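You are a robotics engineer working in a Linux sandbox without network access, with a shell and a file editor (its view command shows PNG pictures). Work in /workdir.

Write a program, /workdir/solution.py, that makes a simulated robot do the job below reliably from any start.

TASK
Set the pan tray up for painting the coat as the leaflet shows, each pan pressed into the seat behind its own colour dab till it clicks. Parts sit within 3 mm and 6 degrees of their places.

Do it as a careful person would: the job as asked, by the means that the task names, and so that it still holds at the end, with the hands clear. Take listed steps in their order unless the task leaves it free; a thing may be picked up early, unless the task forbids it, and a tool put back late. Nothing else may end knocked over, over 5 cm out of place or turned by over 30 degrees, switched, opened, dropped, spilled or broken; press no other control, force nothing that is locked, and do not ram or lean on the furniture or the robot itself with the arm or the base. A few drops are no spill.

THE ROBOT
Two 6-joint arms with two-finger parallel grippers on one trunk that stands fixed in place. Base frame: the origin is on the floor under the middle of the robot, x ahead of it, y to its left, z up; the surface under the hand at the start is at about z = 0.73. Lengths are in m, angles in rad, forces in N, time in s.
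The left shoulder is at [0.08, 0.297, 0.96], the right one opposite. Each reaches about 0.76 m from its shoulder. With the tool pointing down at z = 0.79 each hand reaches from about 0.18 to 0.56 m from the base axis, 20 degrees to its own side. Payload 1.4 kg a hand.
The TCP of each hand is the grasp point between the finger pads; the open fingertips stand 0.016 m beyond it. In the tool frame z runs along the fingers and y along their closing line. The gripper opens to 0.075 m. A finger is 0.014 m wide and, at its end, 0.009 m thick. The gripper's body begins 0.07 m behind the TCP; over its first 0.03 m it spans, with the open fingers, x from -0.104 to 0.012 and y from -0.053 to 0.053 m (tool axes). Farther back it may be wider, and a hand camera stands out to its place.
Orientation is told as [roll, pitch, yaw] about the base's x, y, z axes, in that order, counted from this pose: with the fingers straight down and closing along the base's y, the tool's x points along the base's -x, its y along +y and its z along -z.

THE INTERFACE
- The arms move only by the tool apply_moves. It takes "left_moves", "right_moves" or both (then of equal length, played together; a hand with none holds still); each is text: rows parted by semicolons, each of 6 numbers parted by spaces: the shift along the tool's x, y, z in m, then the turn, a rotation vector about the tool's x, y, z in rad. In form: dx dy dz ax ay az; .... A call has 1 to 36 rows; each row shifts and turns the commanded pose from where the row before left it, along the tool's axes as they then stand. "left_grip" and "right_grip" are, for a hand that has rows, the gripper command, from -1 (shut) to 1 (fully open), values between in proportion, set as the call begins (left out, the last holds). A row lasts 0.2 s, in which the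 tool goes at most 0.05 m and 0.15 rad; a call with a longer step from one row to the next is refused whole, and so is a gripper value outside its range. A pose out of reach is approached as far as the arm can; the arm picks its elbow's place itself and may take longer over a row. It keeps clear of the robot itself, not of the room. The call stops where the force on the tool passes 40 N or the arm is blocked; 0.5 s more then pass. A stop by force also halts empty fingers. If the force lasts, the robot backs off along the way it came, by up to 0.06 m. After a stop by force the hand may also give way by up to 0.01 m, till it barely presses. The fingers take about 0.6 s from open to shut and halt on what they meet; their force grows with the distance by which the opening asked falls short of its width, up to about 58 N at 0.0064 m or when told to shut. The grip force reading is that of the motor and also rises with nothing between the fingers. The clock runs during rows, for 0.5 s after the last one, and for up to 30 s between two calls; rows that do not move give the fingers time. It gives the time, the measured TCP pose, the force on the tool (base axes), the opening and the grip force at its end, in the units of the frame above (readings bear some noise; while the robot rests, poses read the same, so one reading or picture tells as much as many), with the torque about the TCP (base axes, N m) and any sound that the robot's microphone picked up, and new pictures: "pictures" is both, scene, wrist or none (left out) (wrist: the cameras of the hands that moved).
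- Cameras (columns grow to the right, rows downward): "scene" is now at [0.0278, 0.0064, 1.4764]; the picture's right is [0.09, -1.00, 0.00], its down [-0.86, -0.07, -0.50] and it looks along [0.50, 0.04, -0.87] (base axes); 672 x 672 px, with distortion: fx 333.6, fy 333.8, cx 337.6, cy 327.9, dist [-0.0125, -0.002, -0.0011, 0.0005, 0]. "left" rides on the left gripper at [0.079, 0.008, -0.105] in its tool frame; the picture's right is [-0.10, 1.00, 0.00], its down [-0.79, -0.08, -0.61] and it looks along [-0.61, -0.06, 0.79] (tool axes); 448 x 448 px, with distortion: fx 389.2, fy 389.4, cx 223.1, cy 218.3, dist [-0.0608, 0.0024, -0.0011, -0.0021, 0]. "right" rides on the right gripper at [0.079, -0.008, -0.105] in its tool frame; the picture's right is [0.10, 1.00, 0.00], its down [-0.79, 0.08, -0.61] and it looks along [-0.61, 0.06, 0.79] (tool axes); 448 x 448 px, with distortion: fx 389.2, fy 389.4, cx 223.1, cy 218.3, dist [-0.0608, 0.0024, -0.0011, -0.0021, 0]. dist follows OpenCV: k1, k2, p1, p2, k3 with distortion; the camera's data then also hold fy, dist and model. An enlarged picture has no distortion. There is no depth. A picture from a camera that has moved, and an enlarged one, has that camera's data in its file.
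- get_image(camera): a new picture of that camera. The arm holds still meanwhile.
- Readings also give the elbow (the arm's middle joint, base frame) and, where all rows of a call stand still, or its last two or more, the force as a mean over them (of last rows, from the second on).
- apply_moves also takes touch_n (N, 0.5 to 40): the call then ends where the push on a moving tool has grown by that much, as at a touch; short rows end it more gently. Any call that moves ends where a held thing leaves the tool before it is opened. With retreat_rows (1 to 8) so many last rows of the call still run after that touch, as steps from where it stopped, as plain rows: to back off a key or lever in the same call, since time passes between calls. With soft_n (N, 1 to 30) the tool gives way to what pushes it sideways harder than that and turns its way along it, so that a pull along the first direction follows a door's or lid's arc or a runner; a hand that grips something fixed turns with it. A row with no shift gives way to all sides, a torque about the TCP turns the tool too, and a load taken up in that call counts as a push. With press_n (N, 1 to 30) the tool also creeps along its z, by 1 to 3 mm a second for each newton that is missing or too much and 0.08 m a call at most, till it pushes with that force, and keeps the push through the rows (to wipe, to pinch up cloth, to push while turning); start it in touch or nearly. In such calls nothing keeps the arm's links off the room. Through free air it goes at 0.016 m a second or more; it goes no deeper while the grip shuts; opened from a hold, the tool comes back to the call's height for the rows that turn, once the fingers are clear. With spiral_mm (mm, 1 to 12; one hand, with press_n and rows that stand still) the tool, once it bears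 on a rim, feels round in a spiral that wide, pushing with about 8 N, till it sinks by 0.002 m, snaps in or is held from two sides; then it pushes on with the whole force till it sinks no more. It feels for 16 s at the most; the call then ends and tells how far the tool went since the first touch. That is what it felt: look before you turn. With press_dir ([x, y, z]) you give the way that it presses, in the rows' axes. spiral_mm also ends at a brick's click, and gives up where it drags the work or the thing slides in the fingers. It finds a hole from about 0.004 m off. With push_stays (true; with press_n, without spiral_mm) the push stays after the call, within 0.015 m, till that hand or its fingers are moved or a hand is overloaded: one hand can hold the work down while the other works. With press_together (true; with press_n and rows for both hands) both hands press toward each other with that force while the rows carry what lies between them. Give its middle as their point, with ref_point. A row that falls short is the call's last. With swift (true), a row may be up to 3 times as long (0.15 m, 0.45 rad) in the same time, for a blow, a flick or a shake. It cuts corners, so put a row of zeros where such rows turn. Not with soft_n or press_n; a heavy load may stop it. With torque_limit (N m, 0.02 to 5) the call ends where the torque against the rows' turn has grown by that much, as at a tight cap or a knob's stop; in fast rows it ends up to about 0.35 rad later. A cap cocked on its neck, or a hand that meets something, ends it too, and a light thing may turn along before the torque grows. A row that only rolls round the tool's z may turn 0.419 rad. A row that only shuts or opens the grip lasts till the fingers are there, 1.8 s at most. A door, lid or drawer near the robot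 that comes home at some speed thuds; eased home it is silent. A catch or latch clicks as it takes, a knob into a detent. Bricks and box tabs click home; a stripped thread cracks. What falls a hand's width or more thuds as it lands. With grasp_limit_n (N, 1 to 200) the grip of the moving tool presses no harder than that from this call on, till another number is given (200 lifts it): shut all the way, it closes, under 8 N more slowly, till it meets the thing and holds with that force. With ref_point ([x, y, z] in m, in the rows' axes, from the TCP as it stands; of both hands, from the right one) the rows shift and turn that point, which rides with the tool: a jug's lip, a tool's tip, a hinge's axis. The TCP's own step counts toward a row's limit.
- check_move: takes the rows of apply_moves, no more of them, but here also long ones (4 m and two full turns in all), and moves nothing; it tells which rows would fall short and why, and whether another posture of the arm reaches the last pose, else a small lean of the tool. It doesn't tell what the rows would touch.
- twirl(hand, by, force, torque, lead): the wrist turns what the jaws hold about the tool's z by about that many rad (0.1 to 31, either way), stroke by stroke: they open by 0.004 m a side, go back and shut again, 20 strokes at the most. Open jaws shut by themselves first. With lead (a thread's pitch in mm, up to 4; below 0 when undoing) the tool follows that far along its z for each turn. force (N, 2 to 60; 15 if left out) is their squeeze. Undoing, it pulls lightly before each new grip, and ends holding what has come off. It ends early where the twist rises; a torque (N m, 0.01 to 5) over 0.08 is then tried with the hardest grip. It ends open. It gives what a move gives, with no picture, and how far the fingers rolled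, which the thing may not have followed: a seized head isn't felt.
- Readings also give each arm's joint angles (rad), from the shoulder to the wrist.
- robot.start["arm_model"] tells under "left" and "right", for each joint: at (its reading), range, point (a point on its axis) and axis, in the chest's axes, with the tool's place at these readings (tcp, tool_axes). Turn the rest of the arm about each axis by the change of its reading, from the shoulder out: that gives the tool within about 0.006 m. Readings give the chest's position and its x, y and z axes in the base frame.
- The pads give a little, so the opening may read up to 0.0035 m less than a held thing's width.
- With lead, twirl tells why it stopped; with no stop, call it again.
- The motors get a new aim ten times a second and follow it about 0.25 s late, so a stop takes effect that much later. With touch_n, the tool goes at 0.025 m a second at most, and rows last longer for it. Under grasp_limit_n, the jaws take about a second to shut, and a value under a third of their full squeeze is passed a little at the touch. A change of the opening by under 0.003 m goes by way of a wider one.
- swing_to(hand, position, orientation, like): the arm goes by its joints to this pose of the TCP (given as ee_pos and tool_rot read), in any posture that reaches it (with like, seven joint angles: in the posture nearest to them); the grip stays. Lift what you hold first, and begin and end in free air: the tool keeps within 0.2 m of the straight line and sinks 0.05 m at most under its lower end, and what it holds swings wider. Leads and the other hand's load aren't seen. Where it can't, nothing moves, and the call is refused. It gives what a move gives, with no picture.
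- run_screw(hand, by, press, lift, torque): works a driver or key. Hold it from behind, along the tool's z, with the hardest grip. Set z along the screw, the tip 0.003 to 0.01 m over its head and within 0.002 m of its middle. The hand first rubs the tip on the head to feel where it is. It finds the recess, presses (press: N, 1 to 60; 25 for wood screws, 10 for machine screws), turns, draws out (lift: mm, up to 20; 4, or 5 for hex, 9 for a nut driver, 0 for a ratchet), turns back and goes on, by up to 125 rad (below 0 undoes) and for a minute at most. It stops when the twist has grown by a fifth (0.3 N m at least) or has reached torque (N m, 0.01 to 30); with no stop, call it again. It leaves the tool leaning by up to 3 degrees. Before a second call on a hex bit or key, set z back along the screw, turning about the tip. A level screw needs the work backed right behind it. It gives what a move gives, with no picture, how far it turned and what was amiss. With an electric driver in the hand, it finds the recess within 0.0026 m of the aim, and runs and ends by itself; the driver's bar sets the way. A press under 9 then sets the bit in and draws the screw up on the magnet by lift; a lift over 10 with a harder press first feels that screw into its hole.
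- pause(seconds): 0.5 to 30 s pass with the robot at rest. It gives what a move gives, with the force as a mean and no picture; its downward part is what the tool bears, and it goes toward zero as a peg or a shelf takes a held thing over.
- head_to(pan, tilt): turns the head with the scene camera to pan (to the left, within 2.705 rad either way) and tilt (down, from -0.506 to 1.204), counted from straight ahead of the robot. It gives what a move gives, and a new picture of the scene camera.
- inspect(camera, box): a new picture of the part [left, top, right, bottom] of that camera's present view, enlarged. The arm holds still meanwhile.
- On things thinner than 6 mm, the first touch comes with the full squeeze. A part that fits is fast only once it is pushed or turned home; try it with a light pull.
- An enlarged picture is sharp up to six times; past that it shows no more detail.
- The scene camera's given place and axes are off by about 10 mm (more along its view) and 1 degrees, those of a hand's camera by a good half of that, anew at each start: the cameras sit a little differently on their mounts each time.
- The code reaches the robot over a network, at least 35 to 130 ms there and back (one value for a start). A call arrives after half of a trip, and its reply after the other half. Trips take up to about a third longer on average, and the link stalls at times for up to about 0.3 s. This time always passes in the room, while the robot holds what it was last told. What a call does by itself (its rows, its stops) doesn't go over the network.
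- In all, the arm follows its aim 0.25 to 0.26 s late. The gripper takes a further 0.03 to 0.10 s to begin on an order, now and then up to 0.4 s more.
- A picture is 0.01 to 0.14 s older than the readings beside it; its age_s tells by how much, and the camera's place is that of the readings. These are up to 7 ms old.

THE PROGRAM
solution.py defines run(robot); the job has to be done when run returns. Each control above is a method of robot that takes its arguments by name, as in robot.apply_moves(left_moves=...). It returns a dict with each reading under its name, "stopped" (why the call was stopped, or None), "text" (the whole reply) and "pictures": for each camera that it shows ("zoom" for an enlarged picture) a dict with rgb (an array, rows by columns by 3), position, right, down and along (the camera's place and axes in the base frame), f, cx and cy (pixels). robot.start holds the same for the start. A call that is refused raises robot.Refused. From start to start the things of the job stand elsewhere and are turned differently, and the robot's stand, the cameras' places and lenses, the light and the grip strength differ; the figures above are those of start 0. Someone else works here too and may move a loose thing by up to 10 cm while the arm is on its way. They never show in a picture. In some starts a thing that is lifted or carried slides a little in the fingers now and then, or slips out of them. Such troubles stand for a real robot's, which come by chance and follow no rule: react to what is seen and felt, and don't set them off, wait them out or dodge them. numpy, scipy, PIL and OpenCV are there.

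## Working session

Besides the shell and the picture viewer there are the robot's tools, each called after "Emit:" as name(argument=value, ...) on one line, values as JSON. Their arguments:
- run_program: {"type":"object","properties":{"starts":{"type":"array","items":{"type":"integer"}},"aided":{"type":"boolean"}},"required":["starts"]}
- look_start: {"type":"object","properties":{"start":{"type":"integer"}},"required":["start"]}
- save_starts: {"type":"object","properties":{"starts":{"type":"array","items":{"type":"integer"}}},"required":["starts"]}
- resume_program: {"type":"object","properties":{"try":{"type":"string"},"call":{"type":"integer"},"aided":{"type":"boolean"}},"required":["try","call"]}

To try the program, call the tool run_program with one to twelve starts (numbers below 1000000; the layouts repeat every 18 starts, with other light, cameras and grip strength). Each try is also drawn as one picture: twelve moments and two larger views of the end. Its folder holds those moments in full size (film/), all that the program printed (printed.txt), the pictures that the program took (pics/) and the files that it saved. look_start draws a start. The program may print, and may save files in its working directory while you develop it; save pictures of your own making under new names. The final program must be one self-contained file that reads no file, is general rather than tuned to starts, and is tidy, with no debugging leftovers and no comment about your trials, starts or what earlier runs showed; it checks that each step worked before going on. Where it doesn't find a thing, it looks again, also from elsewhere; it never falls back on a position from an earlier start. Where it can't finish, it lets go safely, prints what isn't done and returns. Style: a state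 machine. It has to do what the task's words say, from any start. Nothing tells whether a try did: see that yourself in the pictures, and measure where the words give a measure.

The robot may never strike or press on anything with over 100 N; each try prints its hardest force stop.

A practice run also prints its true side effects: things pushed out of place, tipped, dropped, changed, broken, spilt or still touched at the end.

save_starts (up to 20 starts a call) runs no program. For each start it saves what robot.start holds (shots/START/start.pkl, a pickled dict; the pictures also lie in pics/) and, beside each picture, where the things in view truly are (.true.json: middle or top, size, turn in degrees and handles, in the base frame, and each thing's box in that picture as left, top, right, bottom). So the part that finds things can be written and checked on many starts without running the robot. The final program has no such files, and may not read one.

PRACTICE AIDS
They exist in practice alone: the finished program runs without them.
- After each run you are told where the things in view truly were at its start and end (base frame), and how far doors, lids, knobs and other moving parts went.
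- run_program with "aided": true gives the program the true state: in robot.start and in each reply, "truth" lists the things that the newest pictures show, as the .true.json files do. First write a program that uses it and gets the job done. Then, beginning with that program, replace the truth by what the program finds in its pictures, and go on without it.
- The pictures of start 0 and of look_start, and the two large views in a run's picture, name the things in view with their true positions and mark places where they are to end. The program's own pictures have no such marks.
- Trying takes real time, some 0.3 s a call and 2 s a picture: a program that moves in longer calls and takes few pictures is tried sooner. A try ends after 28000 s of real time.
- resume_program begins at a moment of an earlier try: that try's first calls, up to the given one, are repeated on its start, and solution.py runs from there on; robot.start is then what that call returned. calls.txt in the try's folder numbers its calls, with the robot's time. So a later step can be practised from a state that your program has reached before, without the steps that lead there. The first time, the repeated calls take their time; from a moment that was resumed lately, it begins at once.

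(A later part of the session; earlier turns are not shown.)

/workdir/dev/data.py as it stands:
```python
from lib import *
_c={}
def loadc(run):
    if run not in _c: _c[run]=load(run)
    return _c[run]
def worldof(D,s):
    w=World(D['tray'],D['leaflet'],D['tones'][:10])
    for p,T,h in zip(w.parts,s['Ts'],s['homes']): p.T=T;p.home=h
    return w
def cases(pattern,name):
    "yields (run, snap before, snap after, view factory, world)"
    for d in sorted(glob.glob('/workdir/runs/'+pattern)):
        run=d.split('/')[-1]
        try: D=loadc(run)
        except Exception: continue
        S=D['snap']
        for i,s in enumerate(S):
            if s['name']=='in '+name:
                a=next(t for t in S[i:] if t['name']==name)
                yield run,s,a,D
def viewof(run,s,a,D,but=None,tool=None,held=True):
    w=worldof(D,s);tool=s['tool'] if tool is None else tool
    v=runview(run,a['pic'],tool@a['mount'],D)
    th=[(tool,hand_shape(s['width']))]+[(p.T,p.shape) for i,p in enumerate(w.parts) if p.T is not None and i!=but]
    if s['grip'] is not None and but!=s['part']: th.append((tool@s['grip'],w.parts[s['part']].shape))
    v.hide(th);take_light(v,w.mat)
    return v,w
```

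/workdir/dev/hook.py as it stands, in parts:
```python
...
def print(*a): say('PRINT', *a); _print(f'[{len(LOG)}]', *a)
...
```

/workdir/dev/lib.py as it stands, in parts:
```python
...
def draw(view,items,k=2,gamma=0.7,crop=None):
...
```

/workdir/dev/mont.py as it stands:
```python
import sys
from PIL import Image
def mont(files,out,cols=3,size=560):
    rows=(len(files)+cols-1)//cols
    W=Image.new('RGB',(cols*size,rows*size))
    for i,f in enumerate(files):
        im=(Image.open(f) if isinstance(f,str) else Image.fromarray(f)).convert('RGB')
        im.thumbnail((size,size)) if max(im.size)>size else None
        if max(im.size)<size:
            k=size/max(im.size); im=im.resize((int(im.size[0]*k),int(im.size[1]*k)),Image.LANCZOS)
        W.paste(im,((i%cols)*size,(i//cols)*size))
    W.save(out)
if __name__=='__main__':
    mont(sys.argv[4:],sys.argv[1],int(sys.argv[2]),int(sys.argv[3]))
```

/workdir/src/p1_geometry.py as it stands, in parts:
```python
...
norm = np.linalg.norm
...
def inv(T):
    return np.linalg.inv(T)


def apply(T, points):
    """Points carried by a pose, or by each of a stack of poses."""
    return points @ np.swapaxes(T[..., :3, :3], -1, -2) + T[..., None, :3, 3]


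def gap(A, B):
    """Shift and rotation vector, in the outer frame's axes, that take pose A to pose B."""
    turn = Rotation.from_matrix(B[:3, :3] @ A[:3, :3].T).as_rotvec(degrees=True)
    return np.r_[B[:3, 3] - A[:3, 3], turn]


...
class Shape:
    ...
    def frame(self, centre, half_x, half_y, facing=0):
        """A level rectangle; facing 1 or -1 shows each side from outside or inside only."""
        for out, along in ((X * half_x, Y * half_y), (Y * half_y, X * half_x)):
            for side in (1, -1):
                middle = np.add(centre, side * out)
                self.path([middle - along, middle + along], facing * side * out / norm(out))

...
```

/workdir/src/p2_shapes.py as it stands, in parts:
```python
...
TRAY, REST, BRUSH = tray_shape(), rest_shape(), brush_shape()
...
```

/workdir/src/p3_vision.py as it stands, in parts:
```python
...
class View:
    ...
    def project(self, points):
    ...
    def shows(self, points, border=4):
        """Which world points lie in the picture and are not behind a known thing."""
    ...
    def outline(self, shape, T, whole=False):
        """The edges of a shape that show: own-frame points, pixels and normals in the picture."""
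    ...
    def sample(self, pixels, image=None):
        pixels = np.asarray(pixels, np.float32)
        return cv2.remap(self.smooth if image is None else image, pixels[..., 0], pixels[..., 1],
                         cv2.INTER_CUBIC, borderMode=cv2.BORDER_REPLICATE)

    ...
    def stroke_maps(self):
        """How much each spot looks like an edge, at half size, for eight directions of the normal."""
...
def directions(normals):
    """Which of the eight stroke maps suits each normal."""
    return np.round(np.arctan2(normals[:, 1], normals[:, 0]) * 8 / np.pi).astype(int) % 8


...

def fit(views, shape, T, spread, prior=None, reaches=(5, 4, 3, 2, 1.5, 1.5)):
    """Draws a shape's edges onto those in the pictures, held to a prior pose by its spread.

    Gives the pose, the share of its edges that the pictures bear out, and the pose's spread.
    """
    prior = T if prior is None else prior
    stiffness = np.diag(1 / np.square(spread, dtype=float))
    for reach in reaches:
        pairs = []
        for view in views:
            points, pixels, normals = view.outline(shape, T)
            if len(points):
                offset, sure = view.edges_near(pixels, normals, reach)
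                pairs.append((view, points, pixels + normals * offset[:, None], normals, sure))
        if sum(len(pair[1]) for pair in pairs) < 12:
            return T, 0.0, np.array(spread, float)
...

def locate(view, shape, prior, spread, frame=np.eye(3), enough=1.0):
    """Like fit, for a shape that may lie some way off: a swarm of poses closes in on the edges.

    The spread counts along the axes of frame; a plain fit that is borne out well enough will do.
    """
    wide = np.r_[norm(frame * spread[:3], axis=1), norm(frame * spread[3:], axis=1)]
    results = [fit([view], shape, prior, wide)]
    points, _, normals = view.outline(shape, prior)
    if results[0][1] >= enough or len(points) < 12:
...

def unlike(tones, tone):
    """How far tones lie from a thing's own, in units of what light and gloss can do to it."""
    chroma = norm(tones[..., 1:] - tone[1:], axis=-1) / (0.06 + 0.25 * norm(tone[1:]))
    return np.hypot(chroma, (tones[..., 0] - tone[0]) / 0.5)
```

```bash
cd /workdir; python3 - <<'E'
f='src/p3_vision.py'
s=open(f).read()
a=s.index('def locate(');b=s.index('def unlike(')
s=s[:a]+'''def swarm_search(view, shape, T, spread, frame):
    """A few poses round T whose edges lie on those of the picture: a swarm of poses closes in on them."""
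    points, _, normals = view.outline(shape, T)
    if len(points) < 12:
        return []
    every = slice(None, None, len(points) // 100 + 1)
    points, ways = points[every], directions(normals[every])
    middle = apply(T, points.mean(0)[None])[0]
    random = np.random.default_rng(0)
    swarm = np.zeros((1, 6))
    for count, scatter, blur, kept in ((4000, 1.0, 2.0, 80), (25, 0.3, 1.2, 50), (25, 0.12, 0.6, 30), (25, 0.05, 0.3, 150)):
        swarm = (swarm[:, None] + scatter * random.standard_normal((len(swarm), count, 6))).reshape(-1, 6)
        steps = (swarm * spread).reshape(-1, 2, 3) @ frame.T
        poses = np.tile(np.eye(4), (len(swarm), 1, 1))
        poses[:, :3, :3] = Rotation.from_rotvec(steps[:, 1], degrees=True).as_matrix()
        poses[:, :3, 3] = middle + steps[:, 0] - poses[:, :3, :3] @ middle
        poses = poses @ T
        maps = np.array([cv2.GaussianBlur(strokes, (0, 0), blur) for strokes in view.stroke_maps()])
        cells = (view.project(apply(poses, points)) / 2 + 0.25).clip(0, view.size / 2 - 1).astype(int)
        merit = maps[ways, cells[..., 1], cells[..., 0]].mean(1)
        best = np.argsort(0.004 * merit.max() * (swarm ** 2).sum(1) - merit)[:kept]
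        swarm, poses = swarm[best], poses[best]
    found = []
    for T in poses:
        if len(found) < 3 and all(norm(gap(T, other)) > 2 for other in found):
            found.append(T)
    return found


def locate(view, shape, prior, spread, frame=np.eye(3), enough=0.88):
    """Like fit, for a shape that may lie some way off. The spread counts along the axes of frame."""
    best = fit([view], shape, prior, spread, frame=frame)
    for centre, share in ((prior, 1.0), (None, 0.3)):
        if best[1] < enough:
            starts = swarm_search(view, shape, best[0] if centre is None else centre, share * np.array(spread), frame)
            best = max([best] + [fit([view], shape, T, spread, prior, frame=frame) for T in starts], key=lambda result: result[1])
    return best


'''+s[b:]
s=s.replace('''reaches=(5, 4, 3, 2, 1.5, 1.5)):''','''reaches=(5, 4, 3, 2, 1.5, 1.5), frame=np.eye(3)):''')
s=s.replace('''    stiffness = np.diag(1 / np.square(spread, dtype=float))
''','''    axes = np.kron(np.eye(2), frame) / spread
    stiffness = axes @ axes.T
''')
open(f,'w').write(s)
E
cd runs; grep -h -E "==|spot|PRINT" 014_start2/trace.txt | sed 's/  */ /g' | cut -c1-150 | sed -n '13,80p'
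```

```text
[165 t236.1] spot 0.87 sd [0.26 0.08 0.45 0.59 0.42 0.28] d [-1.1 0.9 0.7 -0.2 -0.3 0. ] err [17.2 9.9 0.8 -1.6 -0.2 1. ]
[191 t268.2] == front dipper at [ 632. -193. 753.] tilt 1: right c8.9 w38/52 lean 30 slack 21,44 
[193 t274.5] spot 0.50 sd [0.47 0.48 0.45 0.37 0.4 5.98] d [0. 0. 0. 0. 0. 0.] err [13.3 2.7 -2.2 -0.8 -0. -0.3]
[193 t274.5] PRINT front dipper: it is not where it was
[201 t286.5] == front dipper at [ 633. -193. 753.] tilt 1: right c8.8 w38/52 lean 30 slack 27,44 
[203 t299.3] spot 0.59 sd [0.37 0.31 0.32 0.4 0.33 5.96] d [ 3.3 4.4 2. 0.7 -1.4 0. ] err [12.6 5.3 -1.3 -0.2 -1.4 -0.4]
[206 t301.8] spot 0.47 sd [0.39 0.36 0.31 0.38 0.37 2. ] d [0. 0. 0. 0. 0. 0.] err [12.6 5.3 -1.3 -0.2 -1.4 -0.4]
[206 t301.8] PRINT front dipper: it is not where it was
[215 t314.5] == front dipper at [ 632. -193. 753.] tilt 0: right c8.9 w38/52 lean 30 slack 0,6 
[217 t327.2] spot 0.69 sd [0.35 0.35 0.61 1.48 1.48 6. ] d [ 2.1 0.7 -0.1 0.1 0.1 0. ] err [15.3 4.4 -2. -0.5 -0.5 -0.3]
[219 t328.8] spot 0.72 sd [0.18 0.18 0.51 0.7 0.69 2. ] d [-0. -0.1 -1.4 -0. 0. -0. ] err [15.3 4.3 -3.4 -0.5 -0.5 -0.3]
[250 t374.9] PRINT front dipper: it does not sit where it was put
[256 t386.2] == front dipper at [475. -16. 768.] tilt 90: left c16.9 w38/52 lean 40 slack 54,36 via [368. 14. 753.]
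[258 t405.4] spot 0.34 sd [0.13 0.76 0.38 0.95 1.5 0.48] d [0. 0. 0. 0. 0. 0.] err [18.5 10.1 1. -1.5 0.5 1.3]
[258 t405.4] PRINT front dipper: it is not where it was
[268 t419.4] == front dipper at [520. -16. 768.] tilt 90: left c16.3 w38/52 lean 50 slack 43,12 
[270 t438.1] spot 0.21 sd [0.23 1.23 0.34 0.44 1.5 0.72] d [0. 0. 0. 0. 0. 0.] err [18.5 10.3 0.8 -1.5 0.5 1.3]
[270 t438.1] PRINT front dipper: it is not where it was
[278 t450.5] == front dipper at [520. -16. 768.] tilt 90: left c16.4 w38/52 lean 50 slack 43,12 
[280 t469.6] spot 0.35 sd [0.18 0.52 0.23 0.68 1.5 0.69] d [0. 0. 0. 0. 0. 0.] err [18.5 10.3 0.8 -1.6 0.5 1.3]
[280 t469.6] PRINT front dipper: it is not where it was
[288 t482.3] == front dipper at [520. -16. 768.] tilt 90: left c16.3 w38/52 lean 50 slack 43,12 
[290 t500.8] spot 0.31 sd [0.21 0.57 0.24 0.6 1.5 0.66] d [0. 0. 0. 0. 0. 0.] err [18.5 10.3 0.8 -1.5 0.5 1.3]
[290 t500.8] PRINT front dipper: it is not where it was
[299 t514.4] == front dipper at [520. -16. 768.] tilt 90: left c16.4 w38/52 lean 50 slack 43,12 
[301 t533.7] spot 0.22 sd [0.24 0.92 0.29 0.47 1.5 0.8 ] d [0. 0. 0. 0. 0. 0.] err [18.5 10.3 0.8 -1.5 0.5 1.3]
[301 t533.7] PRINT front dipper: it is not where it was
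[310 t547.2] == mixing dish at [357. 194. 747.] tilt 2: left c3.1 w52/66 lean 2 slack 53,31 
[312 t564.7] spot 0.91 sd [0.07 0.2 0.34 0.4 0.45 5.98] d [-0.8 0.6 0.5 0.2 -1. -0. ] err [14.8 10.2 2. -1.3 -0.4 1.2]
[315 t567.6] spot 0.83 sd [0.06 0.18 0.28 0.32 0.34 2. ] d [ 0.3 -0.1 -0. 0.1 0.4 0. ] err [16.2 9.8 1.9 -1.2 -0. 1.2]
[348 t604.4] PRINT brush rest: no hand can get hold of it
[355 t615.7] PRINT brush rest: no hand can get hold of it
[361 t624.9] == blue brush at [ 393. -117. 751.] tilt 0: left c3.3 w10/24 lean 14 slack 25,43 
[363 t637.1] spot 0.90 sd [0.18 1.68 1.36 1.24 1.5 0.18] d [-2.5 0.9 -1.1 1. 0. -0. ] err [19. 8.1 -1.8 0. 1. 1.6]
[366 t640.1] spot 0.90 sd [0.13 0.58 0.83 0.53 0.7 0.09] d [ 0.7 1.1 -0. 0.1 0. 0. ] err [19.7 9.1 -1.8 0.1 1. 1.6]
[402 t681.0] PRINT blue brush: it does not sit where it was put
[409 t691.6] == blue brush at [461. 152. 778.] tilt 0: left c2.0 w10/24 lean 0 slack 36,37 
[411 t704.2] spot 0.84 sd [0.17 0.62 1.84 1.3 1.5 0.16] d [-7.7 -8. 19.5 0.3 -0. 0. ] err [12.3 3.6 19.1 -1.3 0.9 1.7]
[414 t707.2] spot 0.43 sd [0.11 0.86 1.28 0.61 0.7 0.12] d [0. 0. 0. 0. 0. 0.] err [14.9 6.5 12.7 -1.4 0.9 1.7]
[414 t707.2] PRINT blue brush: it is not where it was
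[423 t719.2] == blue brush at [461. 152. 778.] tilt 0: left c2.0 w10/24 lean 0 slack 36,37 
[425 t732.5] spot 0.87 sd [0.07 0.59 1.51 1.16 1.5 0.09] d [-0.1 2.1 3.4 -0. 0. 0. ] err [12.4 6. 22.1 -1.4 0.9 1.7]
[428 t735.5] spot 0.88 sd [0.05 0.42 0.96 0.62 0.7 0.07] d [-0.6 -0.6 1.3 0.1 -0. 0. ] err [12.9 6. 20.2 -1.3 0.9 1.7]
[435 t742.1] PRINT blue brush: the hand's camera does not make out the tray
[457 t766.3] == blue brush at [460. 151. 778.] tilt 0: left c2.0 w10/24 lean 0 slack 37,37 
[459 t768.2] spot 0.86 sd [0.05 0.72 1.46 1.19 1.5 0.09] d [-0.5 1.4 2.2 -0.1 0. 0. ] err [13. 8.1 20.8 -1.4 0.9 1.7]
[462 t771.1] spot 0.84 sd [0.05 1.05 1.01 0.65 0.7 0.08] d [-0.4 -0.2 0.9 0.1 -0. 0. ] err [13. 8. 20.3 -1.3 0.9 1.7]
[469 t777.8] PRINT blue brush: the hand's camera does not make out the tray
[491 t801.9] == blue brush at [461. 149. 778.] tilt 0: left c2.0 w10/24 lean 0 slack 37,37 
[493 t803.8] spot 0.86 sd [0.05 0.73 1.47 1.09 1.5 0.09] d [-0.6 3.4 -0.4 1.6 -0. -0. ] err [12.8 7.2 17.2 0.2 0.9 1.7]
[496 t806.5] spot 0.85 sd [0.05 0.63 0.99 0.6 0.7 0.08] d [-0.6 0.5 0.5 0.4 -0. -0. ] err [12.5 6.9 16.5 0.5 0.9 1.7]
[498 t809.0] PRINT blue brush: the left hand does not get to its aim
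[506 t820.1] == blue brush at [461. 148. 778.] tilt 0: left c2.0 w10/24 lean 0 slack 37,37 
[508 t830.1] spot 0.89 sd [0.05 0.65 1.41 1.02 1.5 0.09] d [-1. -3.1 2.6 1.2 -0. 0. ] err [12.5 1.1 15.8 1.4 0.9 1.7]
[511 t833.0] spot 0.86 sd [0.05 0.51 0.97 0.57 0.7 0.07] d [-1.3 0.4 1.4 0.2 -0. 0. ] err [11.9 2. 15.5 1.3 0.9 1.7]
[515 t837.6] PRINT blue brush: the left hand does not get to its aim
[524 t849.7] == blue brush at [461. 148. 778.] tilt 0: left c2.0 w10/24 lean 0 slack 37,37 
[526 t859.5] spot 0.86 sd [0.05 0.74 1.47 1.01 1.5 0.08] d [-0.7 1. 4.6 0.7 -0. -0. ] err [12.4 2.6 17.2 1.6 0.9 1.7]
[529 t862.4] spot 0.84 sd [0.05 0.65 0.93 0.57 0.7 0.07] d [ 0.1 1.1 -0.8 0.2 -0. -0. ] err [12.6 3.3 16.1 1.7 0.8 1.7]
[532 t866.0] PRINT blue brush: the left hand does not get to its aim
[542 t879.1] == blue brush at [461. 148. 778.] tilt 0: left c2.0 w10/24 lean 0 slack 37,37 
[544 t888.6] spot 0.86 sd [0.05 0.81 1.41 0.99 1.5 0.08] d [-0.6 -0.3 1.6 0. -0. -0. ] err [12.1 2.9 17.5 1.7 0.8 1.7]
[546 t890.5] spot 0.85 sd [0.05 1.2 0.94 0.61 0.7 0.07] d [-0.1 0.6 -0.8 0. -0. -0. ] err [12. 3.6 16.5 1.7 0.8 1.7]
[549 t894.1] PRINT blue brush: the left hand does not get to its aim
[558 t906.1] PRINT Not done: pan 3 of the back row is not in its place.
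[558 t906.1] PRINT Not done: pan 5 of the back row is not in its place.
[558 t906.1] PRINT Not done: pan 2 of the front row is not in its place.
[558 t906.1] PRINT Not done: pan 3 of the front row is not in its place.
```

```bash
cd /workdir/runs; ls 014_start2/ | grep -E "ov_0(19|2[0-5])" | tr '\n' ' '; python3 ../dev/mont.py /tmp/a.png 3 600 014_start2/ov_0193_spot.jpg 014_start2/ov_0217_spot.jpg 014_start2/ov_0250_check.jpg 014_start2/ov_0258_spot.jpg 014_start0/ov_0146_spot.jpg 014_start0/ov_0283_check.jpg; grep -A22 "^\[215 " 014_start2/trace.txt | sed 's/  */ /g' | cut -c1-190 | head -16
```

```text
ov_0190_check.jpg ov_0190_tray.jpg ov_0193_spot.jpg ov_0201_survey0.jpg ov_0201_survey1.jpg ov_0203_spot.jpg ov_0206_spot.jpg ov_0215_survey0.jpg ov_0215_survey1.jpg ov_0217_spot.jpg ov_0219_spot.jpg ov_0224_feel.jpg ov_0228_feel.jpg ov_0228_tray.jpg ov_0231_feel.jpg ov_0231_tray.jpg ov_0250_check.jpg ov_0250_tray.jpg ov_0256_survey0.jpg ov_0256_survey1.jpg ov_0258_spot.jpg [215 t314.5] survey tray [517.8 134.12] missing []
[215 t314.5] == front dipper at [ 632. -193. 753.] tilt 0: right c8.9 w38/52 lean 30 slack 0,6 
[217 t327.2] spot 0.69 sd [0.35 0.35 0.61 1.48 1.48 6. ] d [ 2.1 0.7 -0.1 0.1 0.1 0. ] err [15.3 4.4 -2. -0.5 -0.5 -0.3]
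[219 t328.8] spot 0.72 sd [0.18 0.18 0.51 0.7 0.69 2. ] d [-0. -0.1 -1.4 -0. 0. -0. ] err [15.3 4.3 -3.4 -0.5 -0.5 -0.3]
[224 t334.2] feel 0.53 w 37.6 sd [0.23 0.22 0.38 0.93 0.95 1. ] grip-plan [-0.8 0.13 0.72 0.09 0.27 0.05]
[228 t351.8] feel 0.90 w 37.2 sd [0.22 0.21 0.28 0.93 0.91 1. ] grip-plan [-0.52 0.27 -1.65 0.03 0.26 0.02]
[228 t351.8] bearing 0.83 d [ 0.77 1.19 1.34 0.37 -1.23 -0.81] err [12.1 6.1 -2.3 -0.1 -2.1 -1.2] off [ -0.06 -0.66 -22.5 -0.41 1.03 -0. ]
[231 t355.0] feel 0.92 w 37.2 sd [0.21 0.21 0.26 0.93 0.91 1. ] grip-plan [-0.38 0.26 -1.95 0.05 0.17 0.03]
[231 t355.0] bearing 0.83 d [-1.17 1.75 -0.25 0.86 -0.24 0.28] err [10.1 5.5 -2.1 0.8 -2.3 -0.9] off [ 1.15 -1.64 -8.95 -0.77 0.1 0. ]
[241 t366.1] sink 10 miss [ 0.05 0.24 2.05 0.24 -0.25 -0.01] lead [ -1.1 -2.8 -22.4 -0. 0.3 -0.4] Fz 5.3
[242 t367.5] pressed: off [-0.96 -2.45 -7.21 -0.51 0.48 0. ] clicked False offers 0
[250 t374.9] bearing 0.85 d [ 1.09 -1.12 -0.02 -0.69 0.37 -0.16] err [12.1 6.2 -2.1 0.1 -1.9 -1. ] 
[250 t374.9] check 0.59 off [ 0.19 -1.2 -9.41 -0.23 -0.36 0. ] home False
[250 t374.9] PRINT front dipper: it does not sit where it was put
[253 t379.3] recover
[256 t386.2] survey tray [517.8 134.12] missing []
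```

View /tmp/a.png

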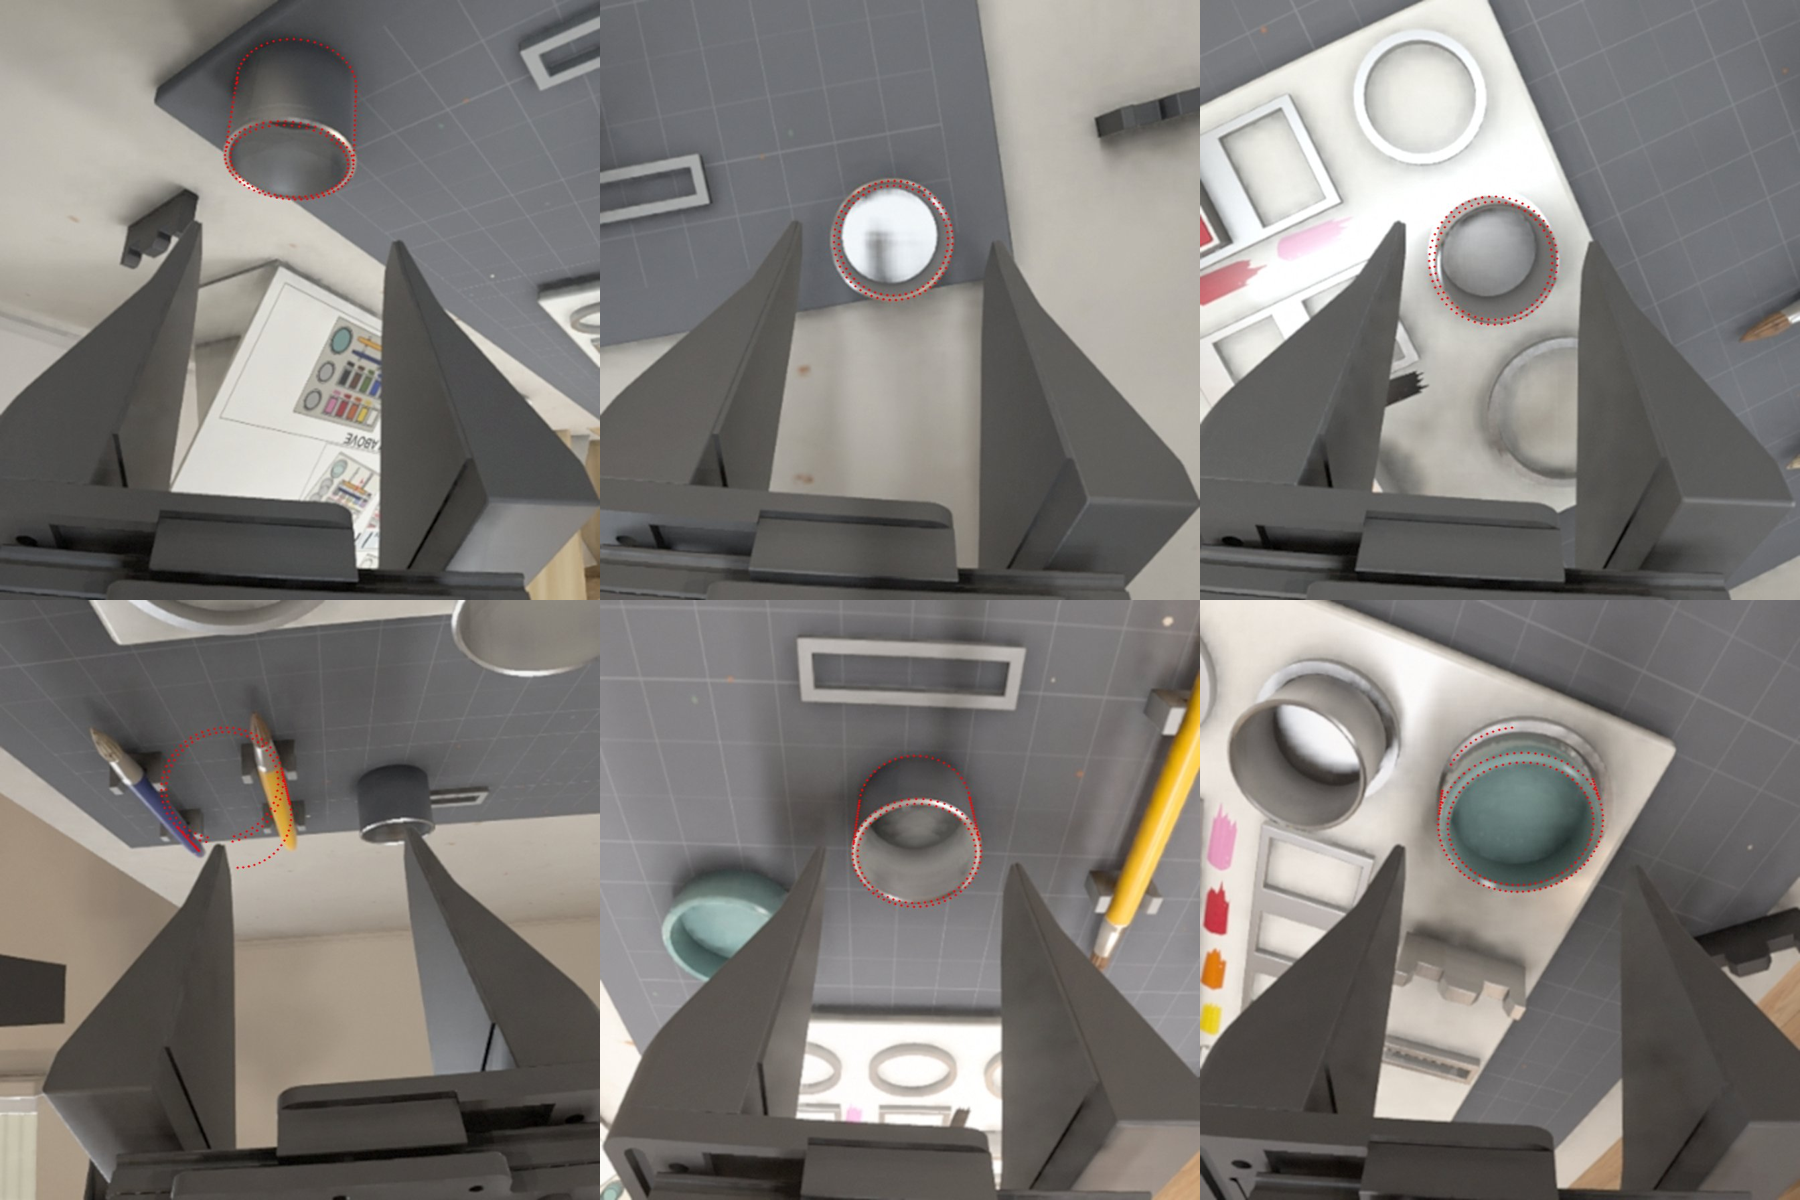

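```bash
cd /workdir/dev; cat > t8.py <<'E'
from data import *
ims=[]
want=[('014_start0',244),('014_start0',328),('014_start6',261),('014_start0',365),('014_start6',506),('014_start6',778)]
for run,s,a,D in cases('014*','check'):
    if (run,a['pic']) in want:
        v,w=viewof(run,a,a,D,but=a['part'],tool=a['tool'])
        p=w.parts[a['part']];T=p.goal
        c=v.project(T[:3,3][None])[0]
        ims.append(draw(v,[(p.shape,T),(TRAY,w.tray)],k=5,crop=(*c,90 if p.shape is not BRUSH else 200)));print(run,a['pic'],p.name)
mont(ims,'/tmp/a.png',3,640)
E
python3 t8.py
```

```text
014_start0 244 front dipper
014_start0 328 mixing dish
014_start0 365 brush rest
014_start6 261 front dipper
014_start6 506 brush rest
014_start6 778 blue brush
```

View /tmp/a.png

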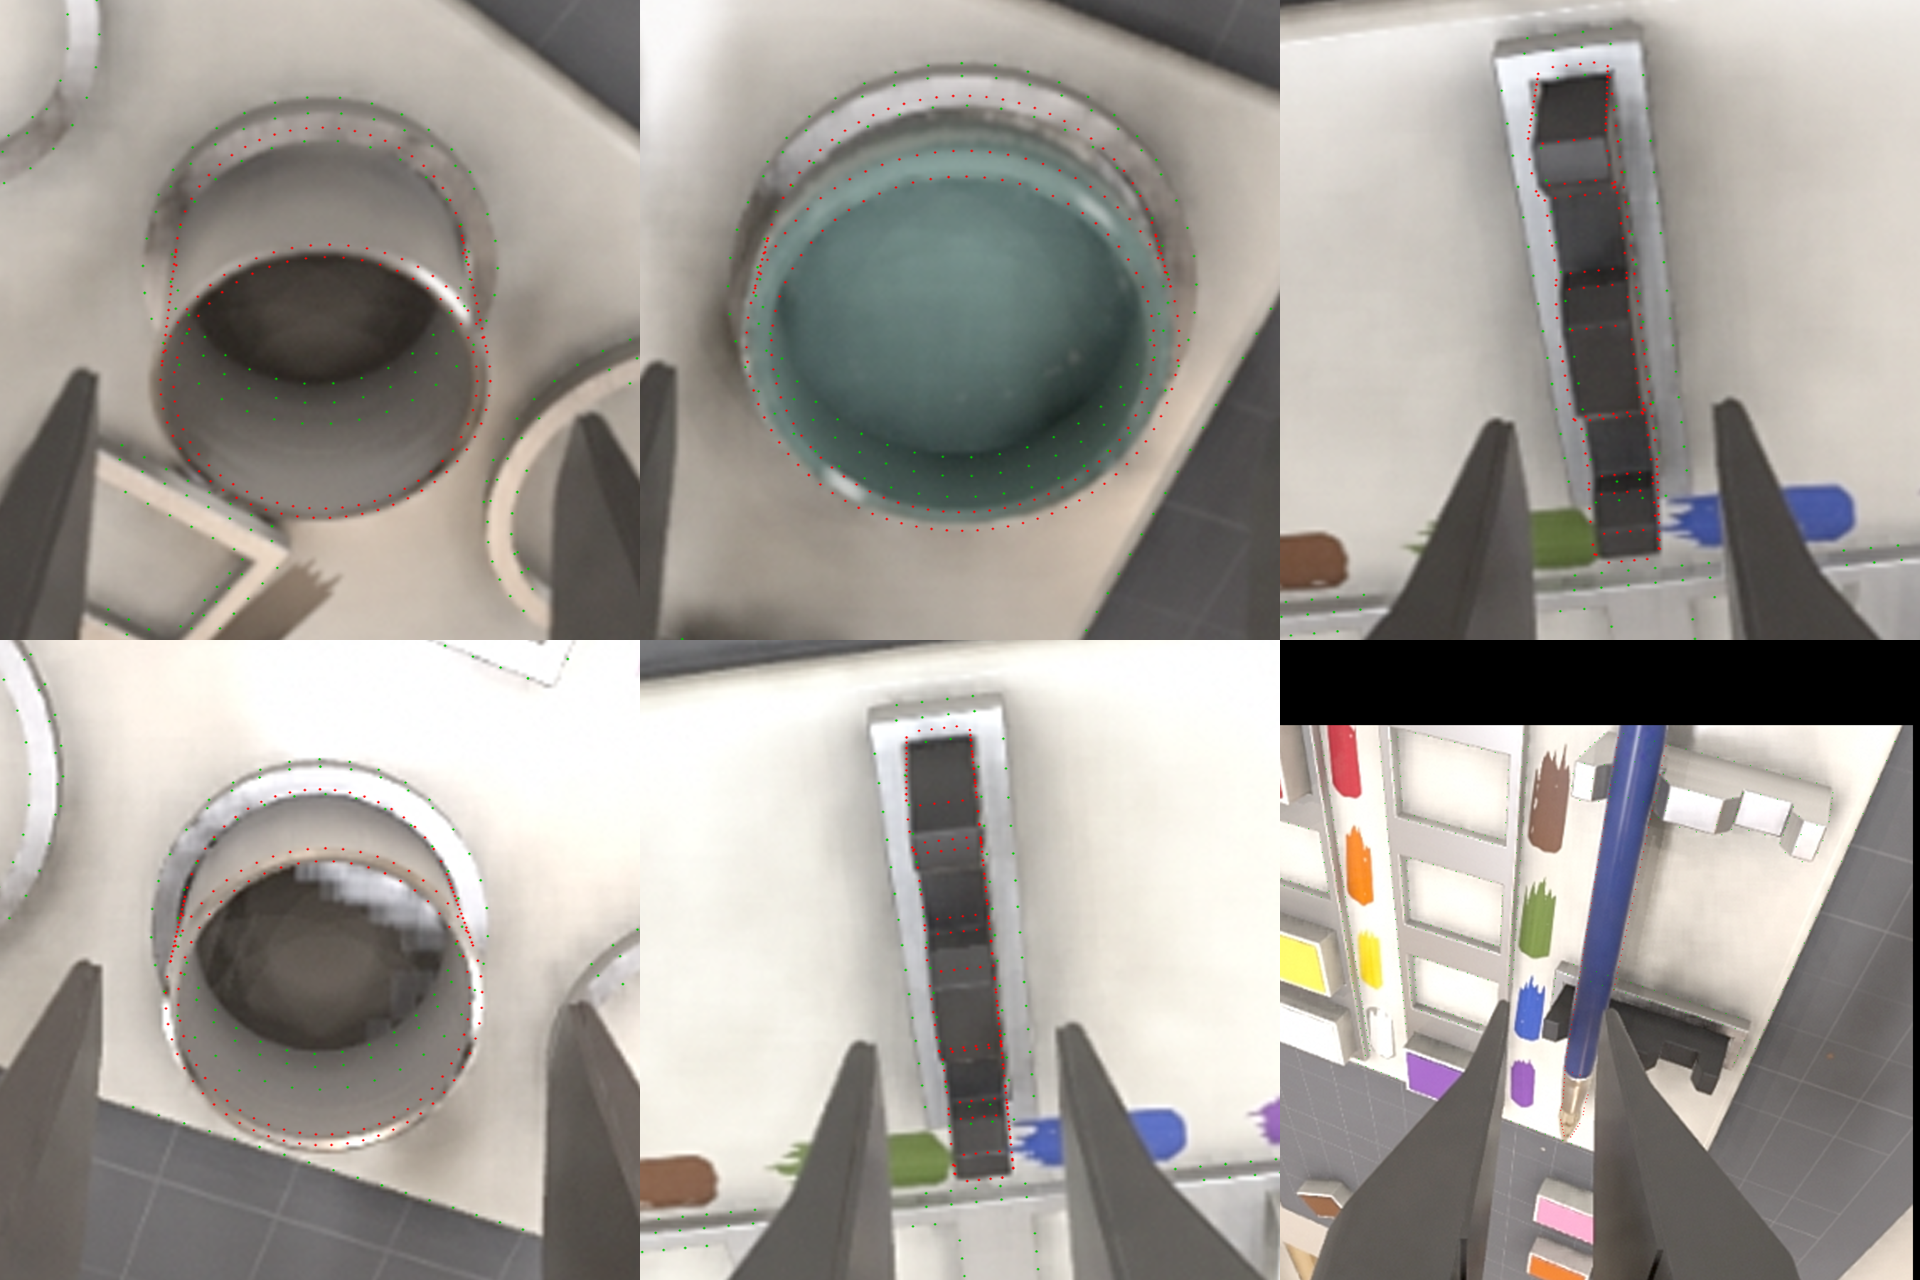

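```bash
cd /workdir/dev; cat > t9.py <<'E'
from data import *
R=np.arange(-6,2,0.1);H=np.arange(-4,3,0.1)
def emap(v,T,r0,h0,mask=None):
    ang=np.radians(np.arange(0,360,5));out=np.zeros((len(H),len(R)))
    dirs=np.c_[np.cos(ang),np.sin(ang),0*ang]
    ok=v.shows(apply(T,dirs*r0+Z*h0))
    if mask is not None: ok&=mask(dirs)
    if ok.sum()<20: return None
    for i,h in enumerate(H):
        P=dirs[ok][None]*(r0+R)[:,None,None]+Z*(h0+h)
        px=v.project(apply(T,P.reshape(-1,3))).reshape(len(R),-1,2)
        n=px[-1]-px[0];n/=norm(n,axis=1)[:,None]
        g=norm(v.sample(px+0.5*n)-v.sample(px-0.5*n),axis=2)
        out[i]=np.sqrt(g).mean(1)
    return out
acc={}
for run,s,a,D in cases('014_start[06]','take_bearing'):
    for idx in (11,12):
        if not s['homes'] or not (s['homes'][idx] or (run=='014_start6' and idx==11 and s['call']>262)): continue
        v,w=viewof(run,a,a,D,but=idx,tool=a['tool']);p=w.parts[idx]
        if not v.shows(apply(p.goal,p.bulk)).mean()>0.8: continue
        if fit([v],TRAY,w.tray,(1,1,1,.3,.3,.3),reaches=(1.5,))[1]<0.8: continue
        r0,h0=p.shape.half[0],p.shape.half[2]
        eye=(inv(p.goal)@v.camera)[:3,3]
        m=emap(v,p.goal,r0,h0)
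        if m is not None: acc.setdefault((idx,'top'),[]).append(m)
        def vis(d):
            P=d*(r0-2)+Z*(-h0+2);Q=P+(eye-P)*((2*h0-2)/(eye[2]-P[:,2]))[:,None];return norm(Q[:,:2],axis=1)<r0-4
        m=emap(v,p.goal,r0,-h0+3,vis)
        if m is not None: acc.setdefault((idx,'floor'),[]).append(m)
ims=[]
for k,ms in acc.items():
    m=np.mean(ms,0);print(k,len(ms))
    from scipy.ndimage import maximum_filter
    for i,j in zip(*np.nonzero(m==maximum_filter(m,9))): print('   dh',H[i].round(1),'dr',R[j].round(1),m[i,j].round(2))
    ims.append(cv2.applyColorMap(np.uint8(255*(m-m.min())/np.ptp(m))[::-1],cv2.COLORMAP_VIRIDIS)[...,::-1])
mont([cv2.resize(i,None,fx=5,fy=5) for i in ims],'/tmp/a.png',4,400)
E
python3 t9.py
```

```text
(11, 'top') 14
   dh -2.3 dr -0.0 4.63
   dh -1.9 dr -6.0 1.45
   dh -1.2 dr -0.7 5.57
   dh -1.0 dr -6.0 1.47
   dh -0.4 dr -5.9 1.46
   dh -0.1 dr -4.9 1.44
   dh -0.1 dr -1.6 4.46
   dh -0.1 dr -0.2 6.21
   dh 0.9 dr 0.1 5.81
   dh 1.1 dr -6.0 1.49
   dh 1.9 dr -6.0 1.5
(11, 'floor') 14
   dh -4.0 dr -6.0 4.86
   dh -3.9 dr -0.0 2.93
   dh 2.2 dr -2.6 3.2
   dh 2.9 dr -3.0 3.21
```

View /tmp/a.png

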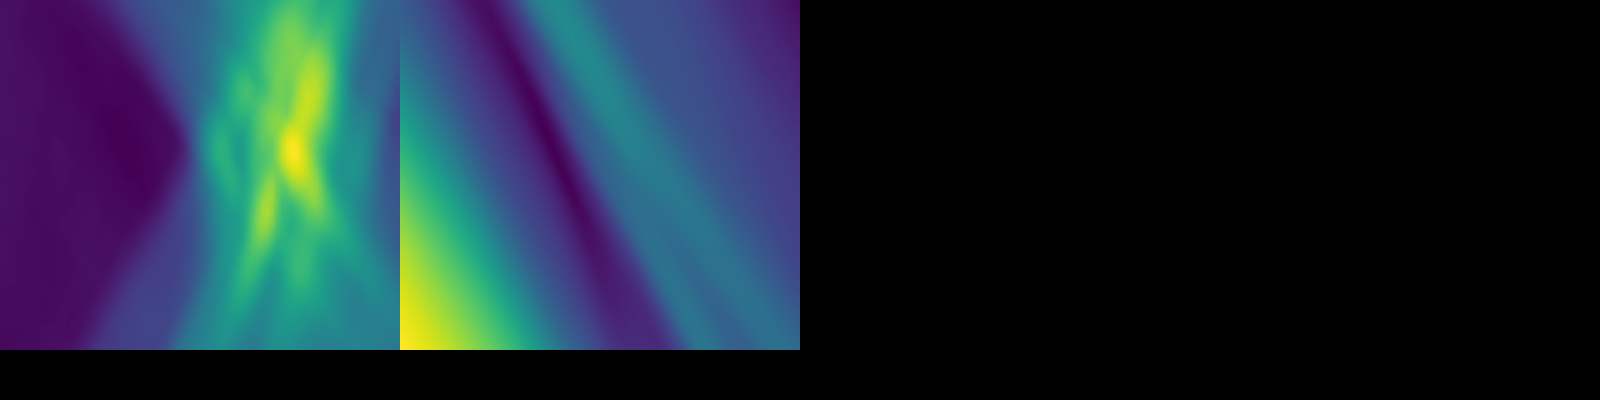

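```bash
cd /workdir/dev; cat > t8.py <<'E'
from data import *
ims=[]
want=[('014_start0',216),('014_start0',221),('014_start2',231),('014_start0',254),('014_start0',260),('014_start6',None)]
for run,s,a,D in cases('014*','feel'):
    if (run,a['pic']) in want or (run=='014_start6' and a['part']==12 and len(ims)<6 and s['call']>300):
        v,w=viewof(run,a,a,D,but=a['part'],tool=a['tool'])
        p=w.parts[a['part']];T=a['tool']@a['grip']
        c=v.project(T[:3,3][None])[0]
        ims.append(draw(v,[],k=4,crop=(*c,100)));print(run,a['pic'],p.name)
mont(ims,'/tmp/a.png',3,600)
E
python3 t8.py
```

```text
014_start0 216 front dipper
014_start0 221 front dipper
014_start0 254 mixing dish
014_start0 260 mixing dish
014_start2 231 front dipper
014_start6 312 mixing dish
```

View /tmp/a.png

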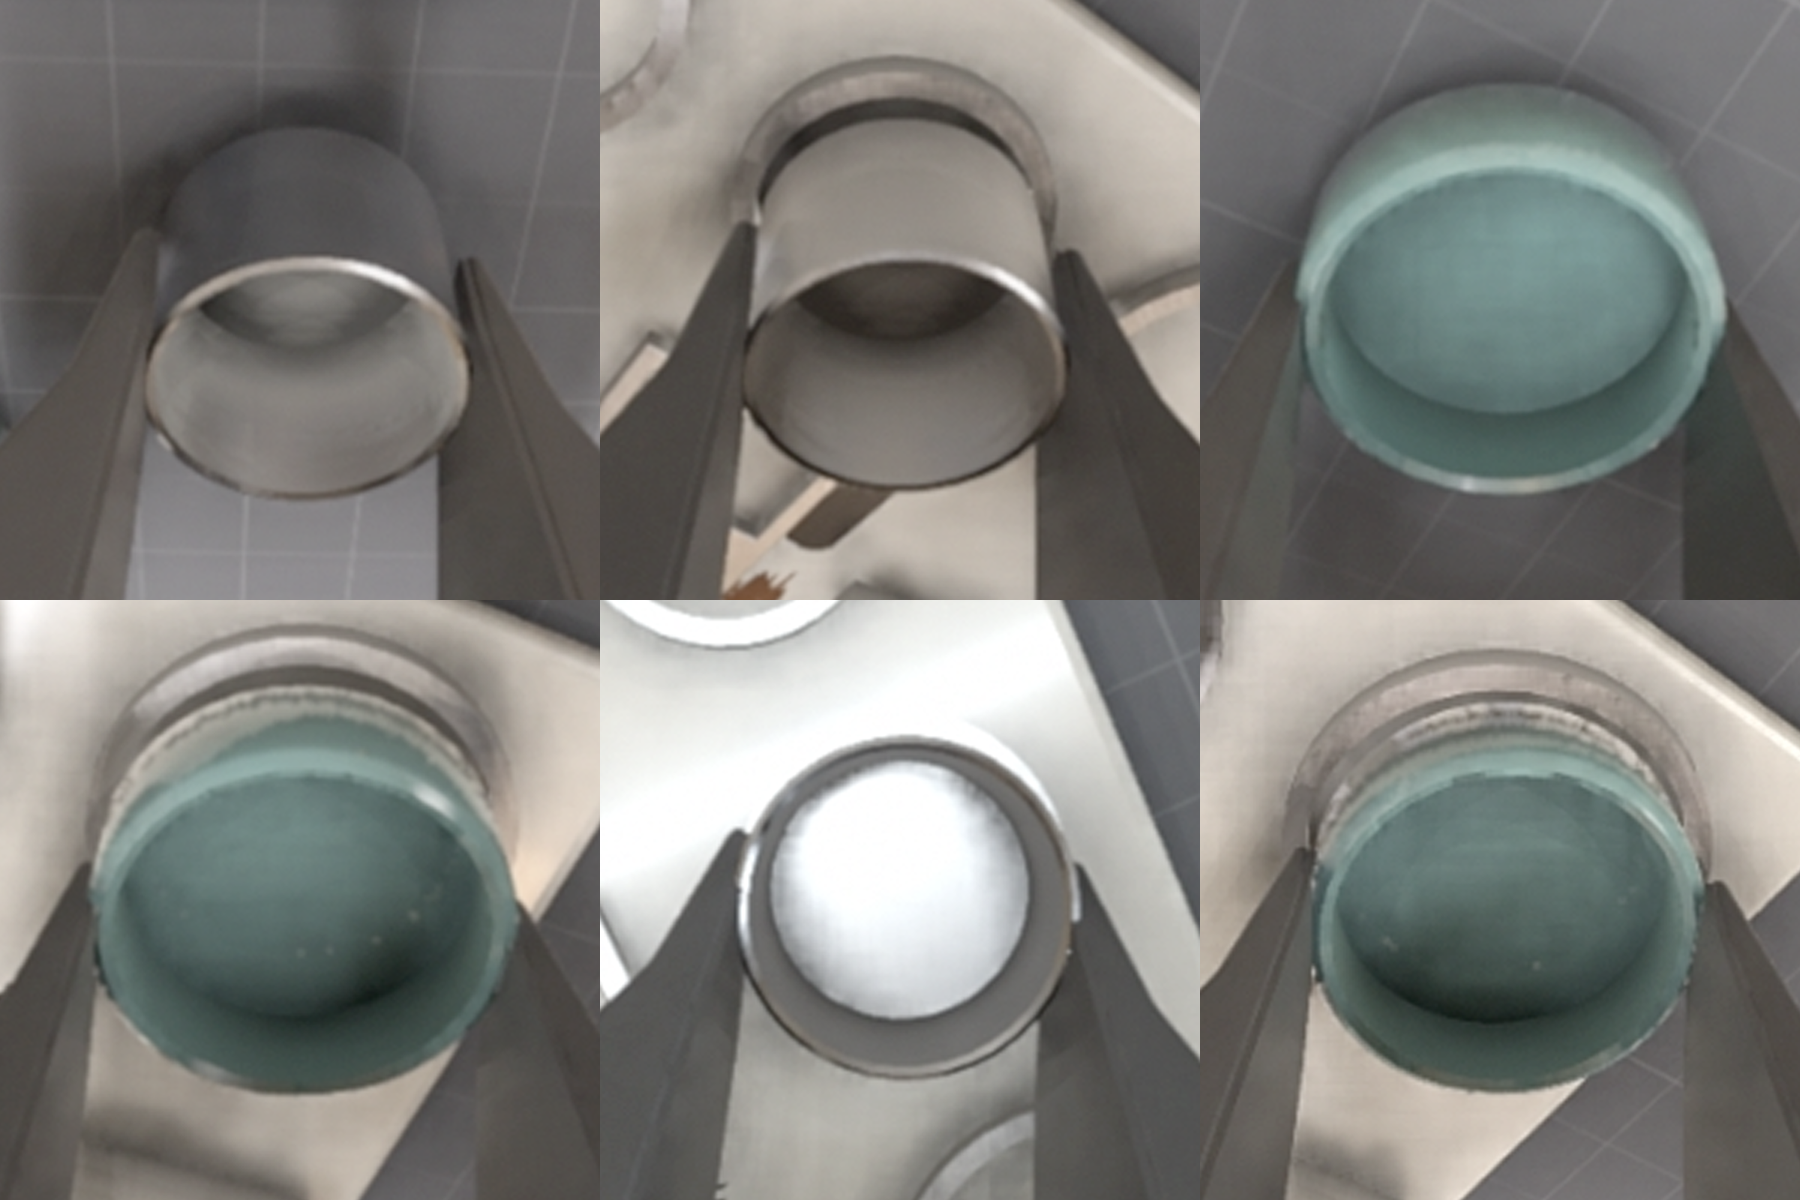

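```bash
cd /workdir/runs; grep -A400 "== blue brush" 014_start6/trace.txt | sed 's/  */ /g; s/ t[0-9.]*\]/]/' | grep -v -E "survey|recover" | cut -c1-170 | head -32; python3 ../dev/mont.py /tmp/a.png 3 620 $(ls 014_start6/ov_07[3-9]* 014_start6/ov_08[0-2]* | grep -v -E "survey|tray" | sed -n '1p;2p;3p;5p;6p;12p')
```

```text
[740] == blue brush at [ 374. -173. 751.] tilt 0: right c4.5 w10/24 lean 10 slack 51,30 
[742] spot 0.94 sd [0.09 1.66 1.41 0.82 1.5 0.08] d [0.7 0.7 0.5 0.1 0. 0. ] err [ 0.5 -4.8 -0.7 1.2 0.7 0.5]
[745] spot 0.90 sd [0.08 1.11 0.84 0.51 0.7 0.07] d [-0.6 -0. 0.8 0.1 0. 0. ] err [-0.1 -5.1 0.1 1.3 0.7 0.5]
[750] feel 0.87 w 8.4 sd [0.09 0.58 0.48 0.66 1. 0.12] grip-plan [ 0.12 0.19 0.45 0.01 -0.19 0.07]
[752] feel 0.94 w 8.4 sd [0.14 0.55 0.5 0.67 1. 0.18] grip-plan [ 0.38 0.29 0.85 0.04 -0.68 0.25]
[752] bearing 0.95 d [-1.63 -1.62 -1.49 -0.09 -0.06 0.47] err [-5.6 -6.7 -4.1 1. 0.2 0.8] off [ -1.23 1.94 -22.97 -0.65 -0.01 -0.44]
[754] feel 0.97 w 8.4 sd [0.14 0.59 0.52 0.68 1. 0.18] grip-plan [ 0.59 0.32 1.34 0.07 -1.2 0.39]
[754] bearing 0.94 d [-0.04 -0.15 -0.16 -0.03 -0.09 -0.02] err [-5.9 -6.7 -4.3 1. 0.1 0.8] off [ -1.14 0.72 -11.9 -0.76 -0.01 -0.09]
[769] sink 15 miss [ 1.69 0.92 -1.77 0.25 -0.36 -0.01] lead [ -6.3 -6.1 -21.6 -1.2 2.2 0.1] Fz 5.4
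[770] pressed: off [-0.92 -2.21 0.41 -0.38 -0.01 -0.05] clicked False offers 0
[778] bearing 0.95 d [-0.66 0.2 -0.59 0.04 0.09 0.1 ] err [-6.4 -6.7 -4.8 1. 0.2 0.9] 
[778] check 0.96 off [-1.29 -4.11 3.84 -1.44 -0.02 -0.12] home False
[778] PRINT blue brush: it does not sit where it was put
[785] == blue brush at [440. 104. 778.] tilt 0: left c2.1 w10/24 lean 0 slack 36,36 
[787] spot 0.83 sd [0.1 0.58 2.02 1.3 1.5 0.14] d [ -5.6 -14.4 12.2 0.2 0. -0. ] err [-18.3 -13.3 13.5 -1. -2.3 2.2]
[790] spot 0.79 sd [0.06 0.52 1.13 0.62 0.7 0.09] d [-1.1 1.6 1.9 0. 0. 0. ] err [-18.4 -9. 13.2 -1. -2.3 2.2]
[794] feel 0.71 w 8.3 sd [0.11 0.39 0.62 0.81 1. 0.16] grip-plan [-1.05 -0.14 0.05 -0. 0.53 -0.46]
[796] feel 0.73 w 8.3 sd [0.1 0.39 0.62 0.81 1. 0.15] grip-plan [-1.1 -0.13 0.07 -0. 0.54 -0.42]
[796] bearing 0.88 d [ 4.12 6.53 -12.24 -0.39 -0.34 -0.07] err [-15.3 -1.3 1.3 -1.4 -2.6 2.2] off [ -5.17 -5.87 -13.91 0.54 0.01 -0.07]
[799] feel 0.77 w 8.3 sd [0.1 0.39 0.62 0.82 1. 0.16] grip-plan [-1.16 -0.12 0.09 -0. 0.64 -0.33]
[799] bearing 0.92 d [ 1.21 1.43 -0.03 -0.15 0.15 0.21] err [-13.5 0.6 1.4 -1.5 -2.5 2.4] off [-1.62 -0.85 -8.98 0.17 0. 0.08]
[814] sink 15 miss [ 0.47 -0.05 -4.89 0.23 -0.43 -0.05] lead [ -3.3 -0.2 -20.4 -0. 0.9 -0.1] Fz 7.9
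[815] pressed: off [-1.14 -1. 4.09 -0.23 -0. 0.17] clicked False offers 0
[822] bearing 0.90 d [-1.1 -2.02 -0. 0.01 -0.13 -0.25] err [-15.2 -1.5 1.3 -1.5 -2.6 2.1] 
[822] check 0.85 off [-0.12 1.62 6.46 0.86 0.01 0.38] home False
[822] PRINT blue brush: it does not sit where it was put
[828] == blue brush at [440. 97. 778.] tilt 0: left c2.1 w10/24 lean 0 slack 35,36 
[830] spot 0.86 sd [0.07 0.68 1.83 1.22 1.5 0.11] d [-4.4 -4.8 13.8 0.2 0. 0. ] err [-19.5 -6.9 14.9 -1.3 -2.6 2.1]
[832] spot 0.90 sd [0.05 0.51 1.01 0.59 0.7 0.07] d [-0.9 2.1 0.3 0.2 0. 0. ] err [-19.8 -4.6 13.9 -1.1 -2.6 2.1]
[837] feel 0.81 w 8.3 sd [0.11 0.41 0.62 0.82 1. 0.15] grip-plan [ 0.13 -0.11 0.38 -0. 0.7 -0.27]
[839] feel 0.85 w 8.3 sd [0.11 0.41 0.61 0.82 1. 0.15] grip-plan [ 0.02 -0.23 0.32 0. 0.72 -0.06]
[839] bearing 0.53 d [0. 0. 0. 0. 0. 0.] err [-19.8 -4.6 13.9 -1.1 -2.6 2.1] off [ 1.37 2.31 -24.39 0.11 0. 0.31]
```

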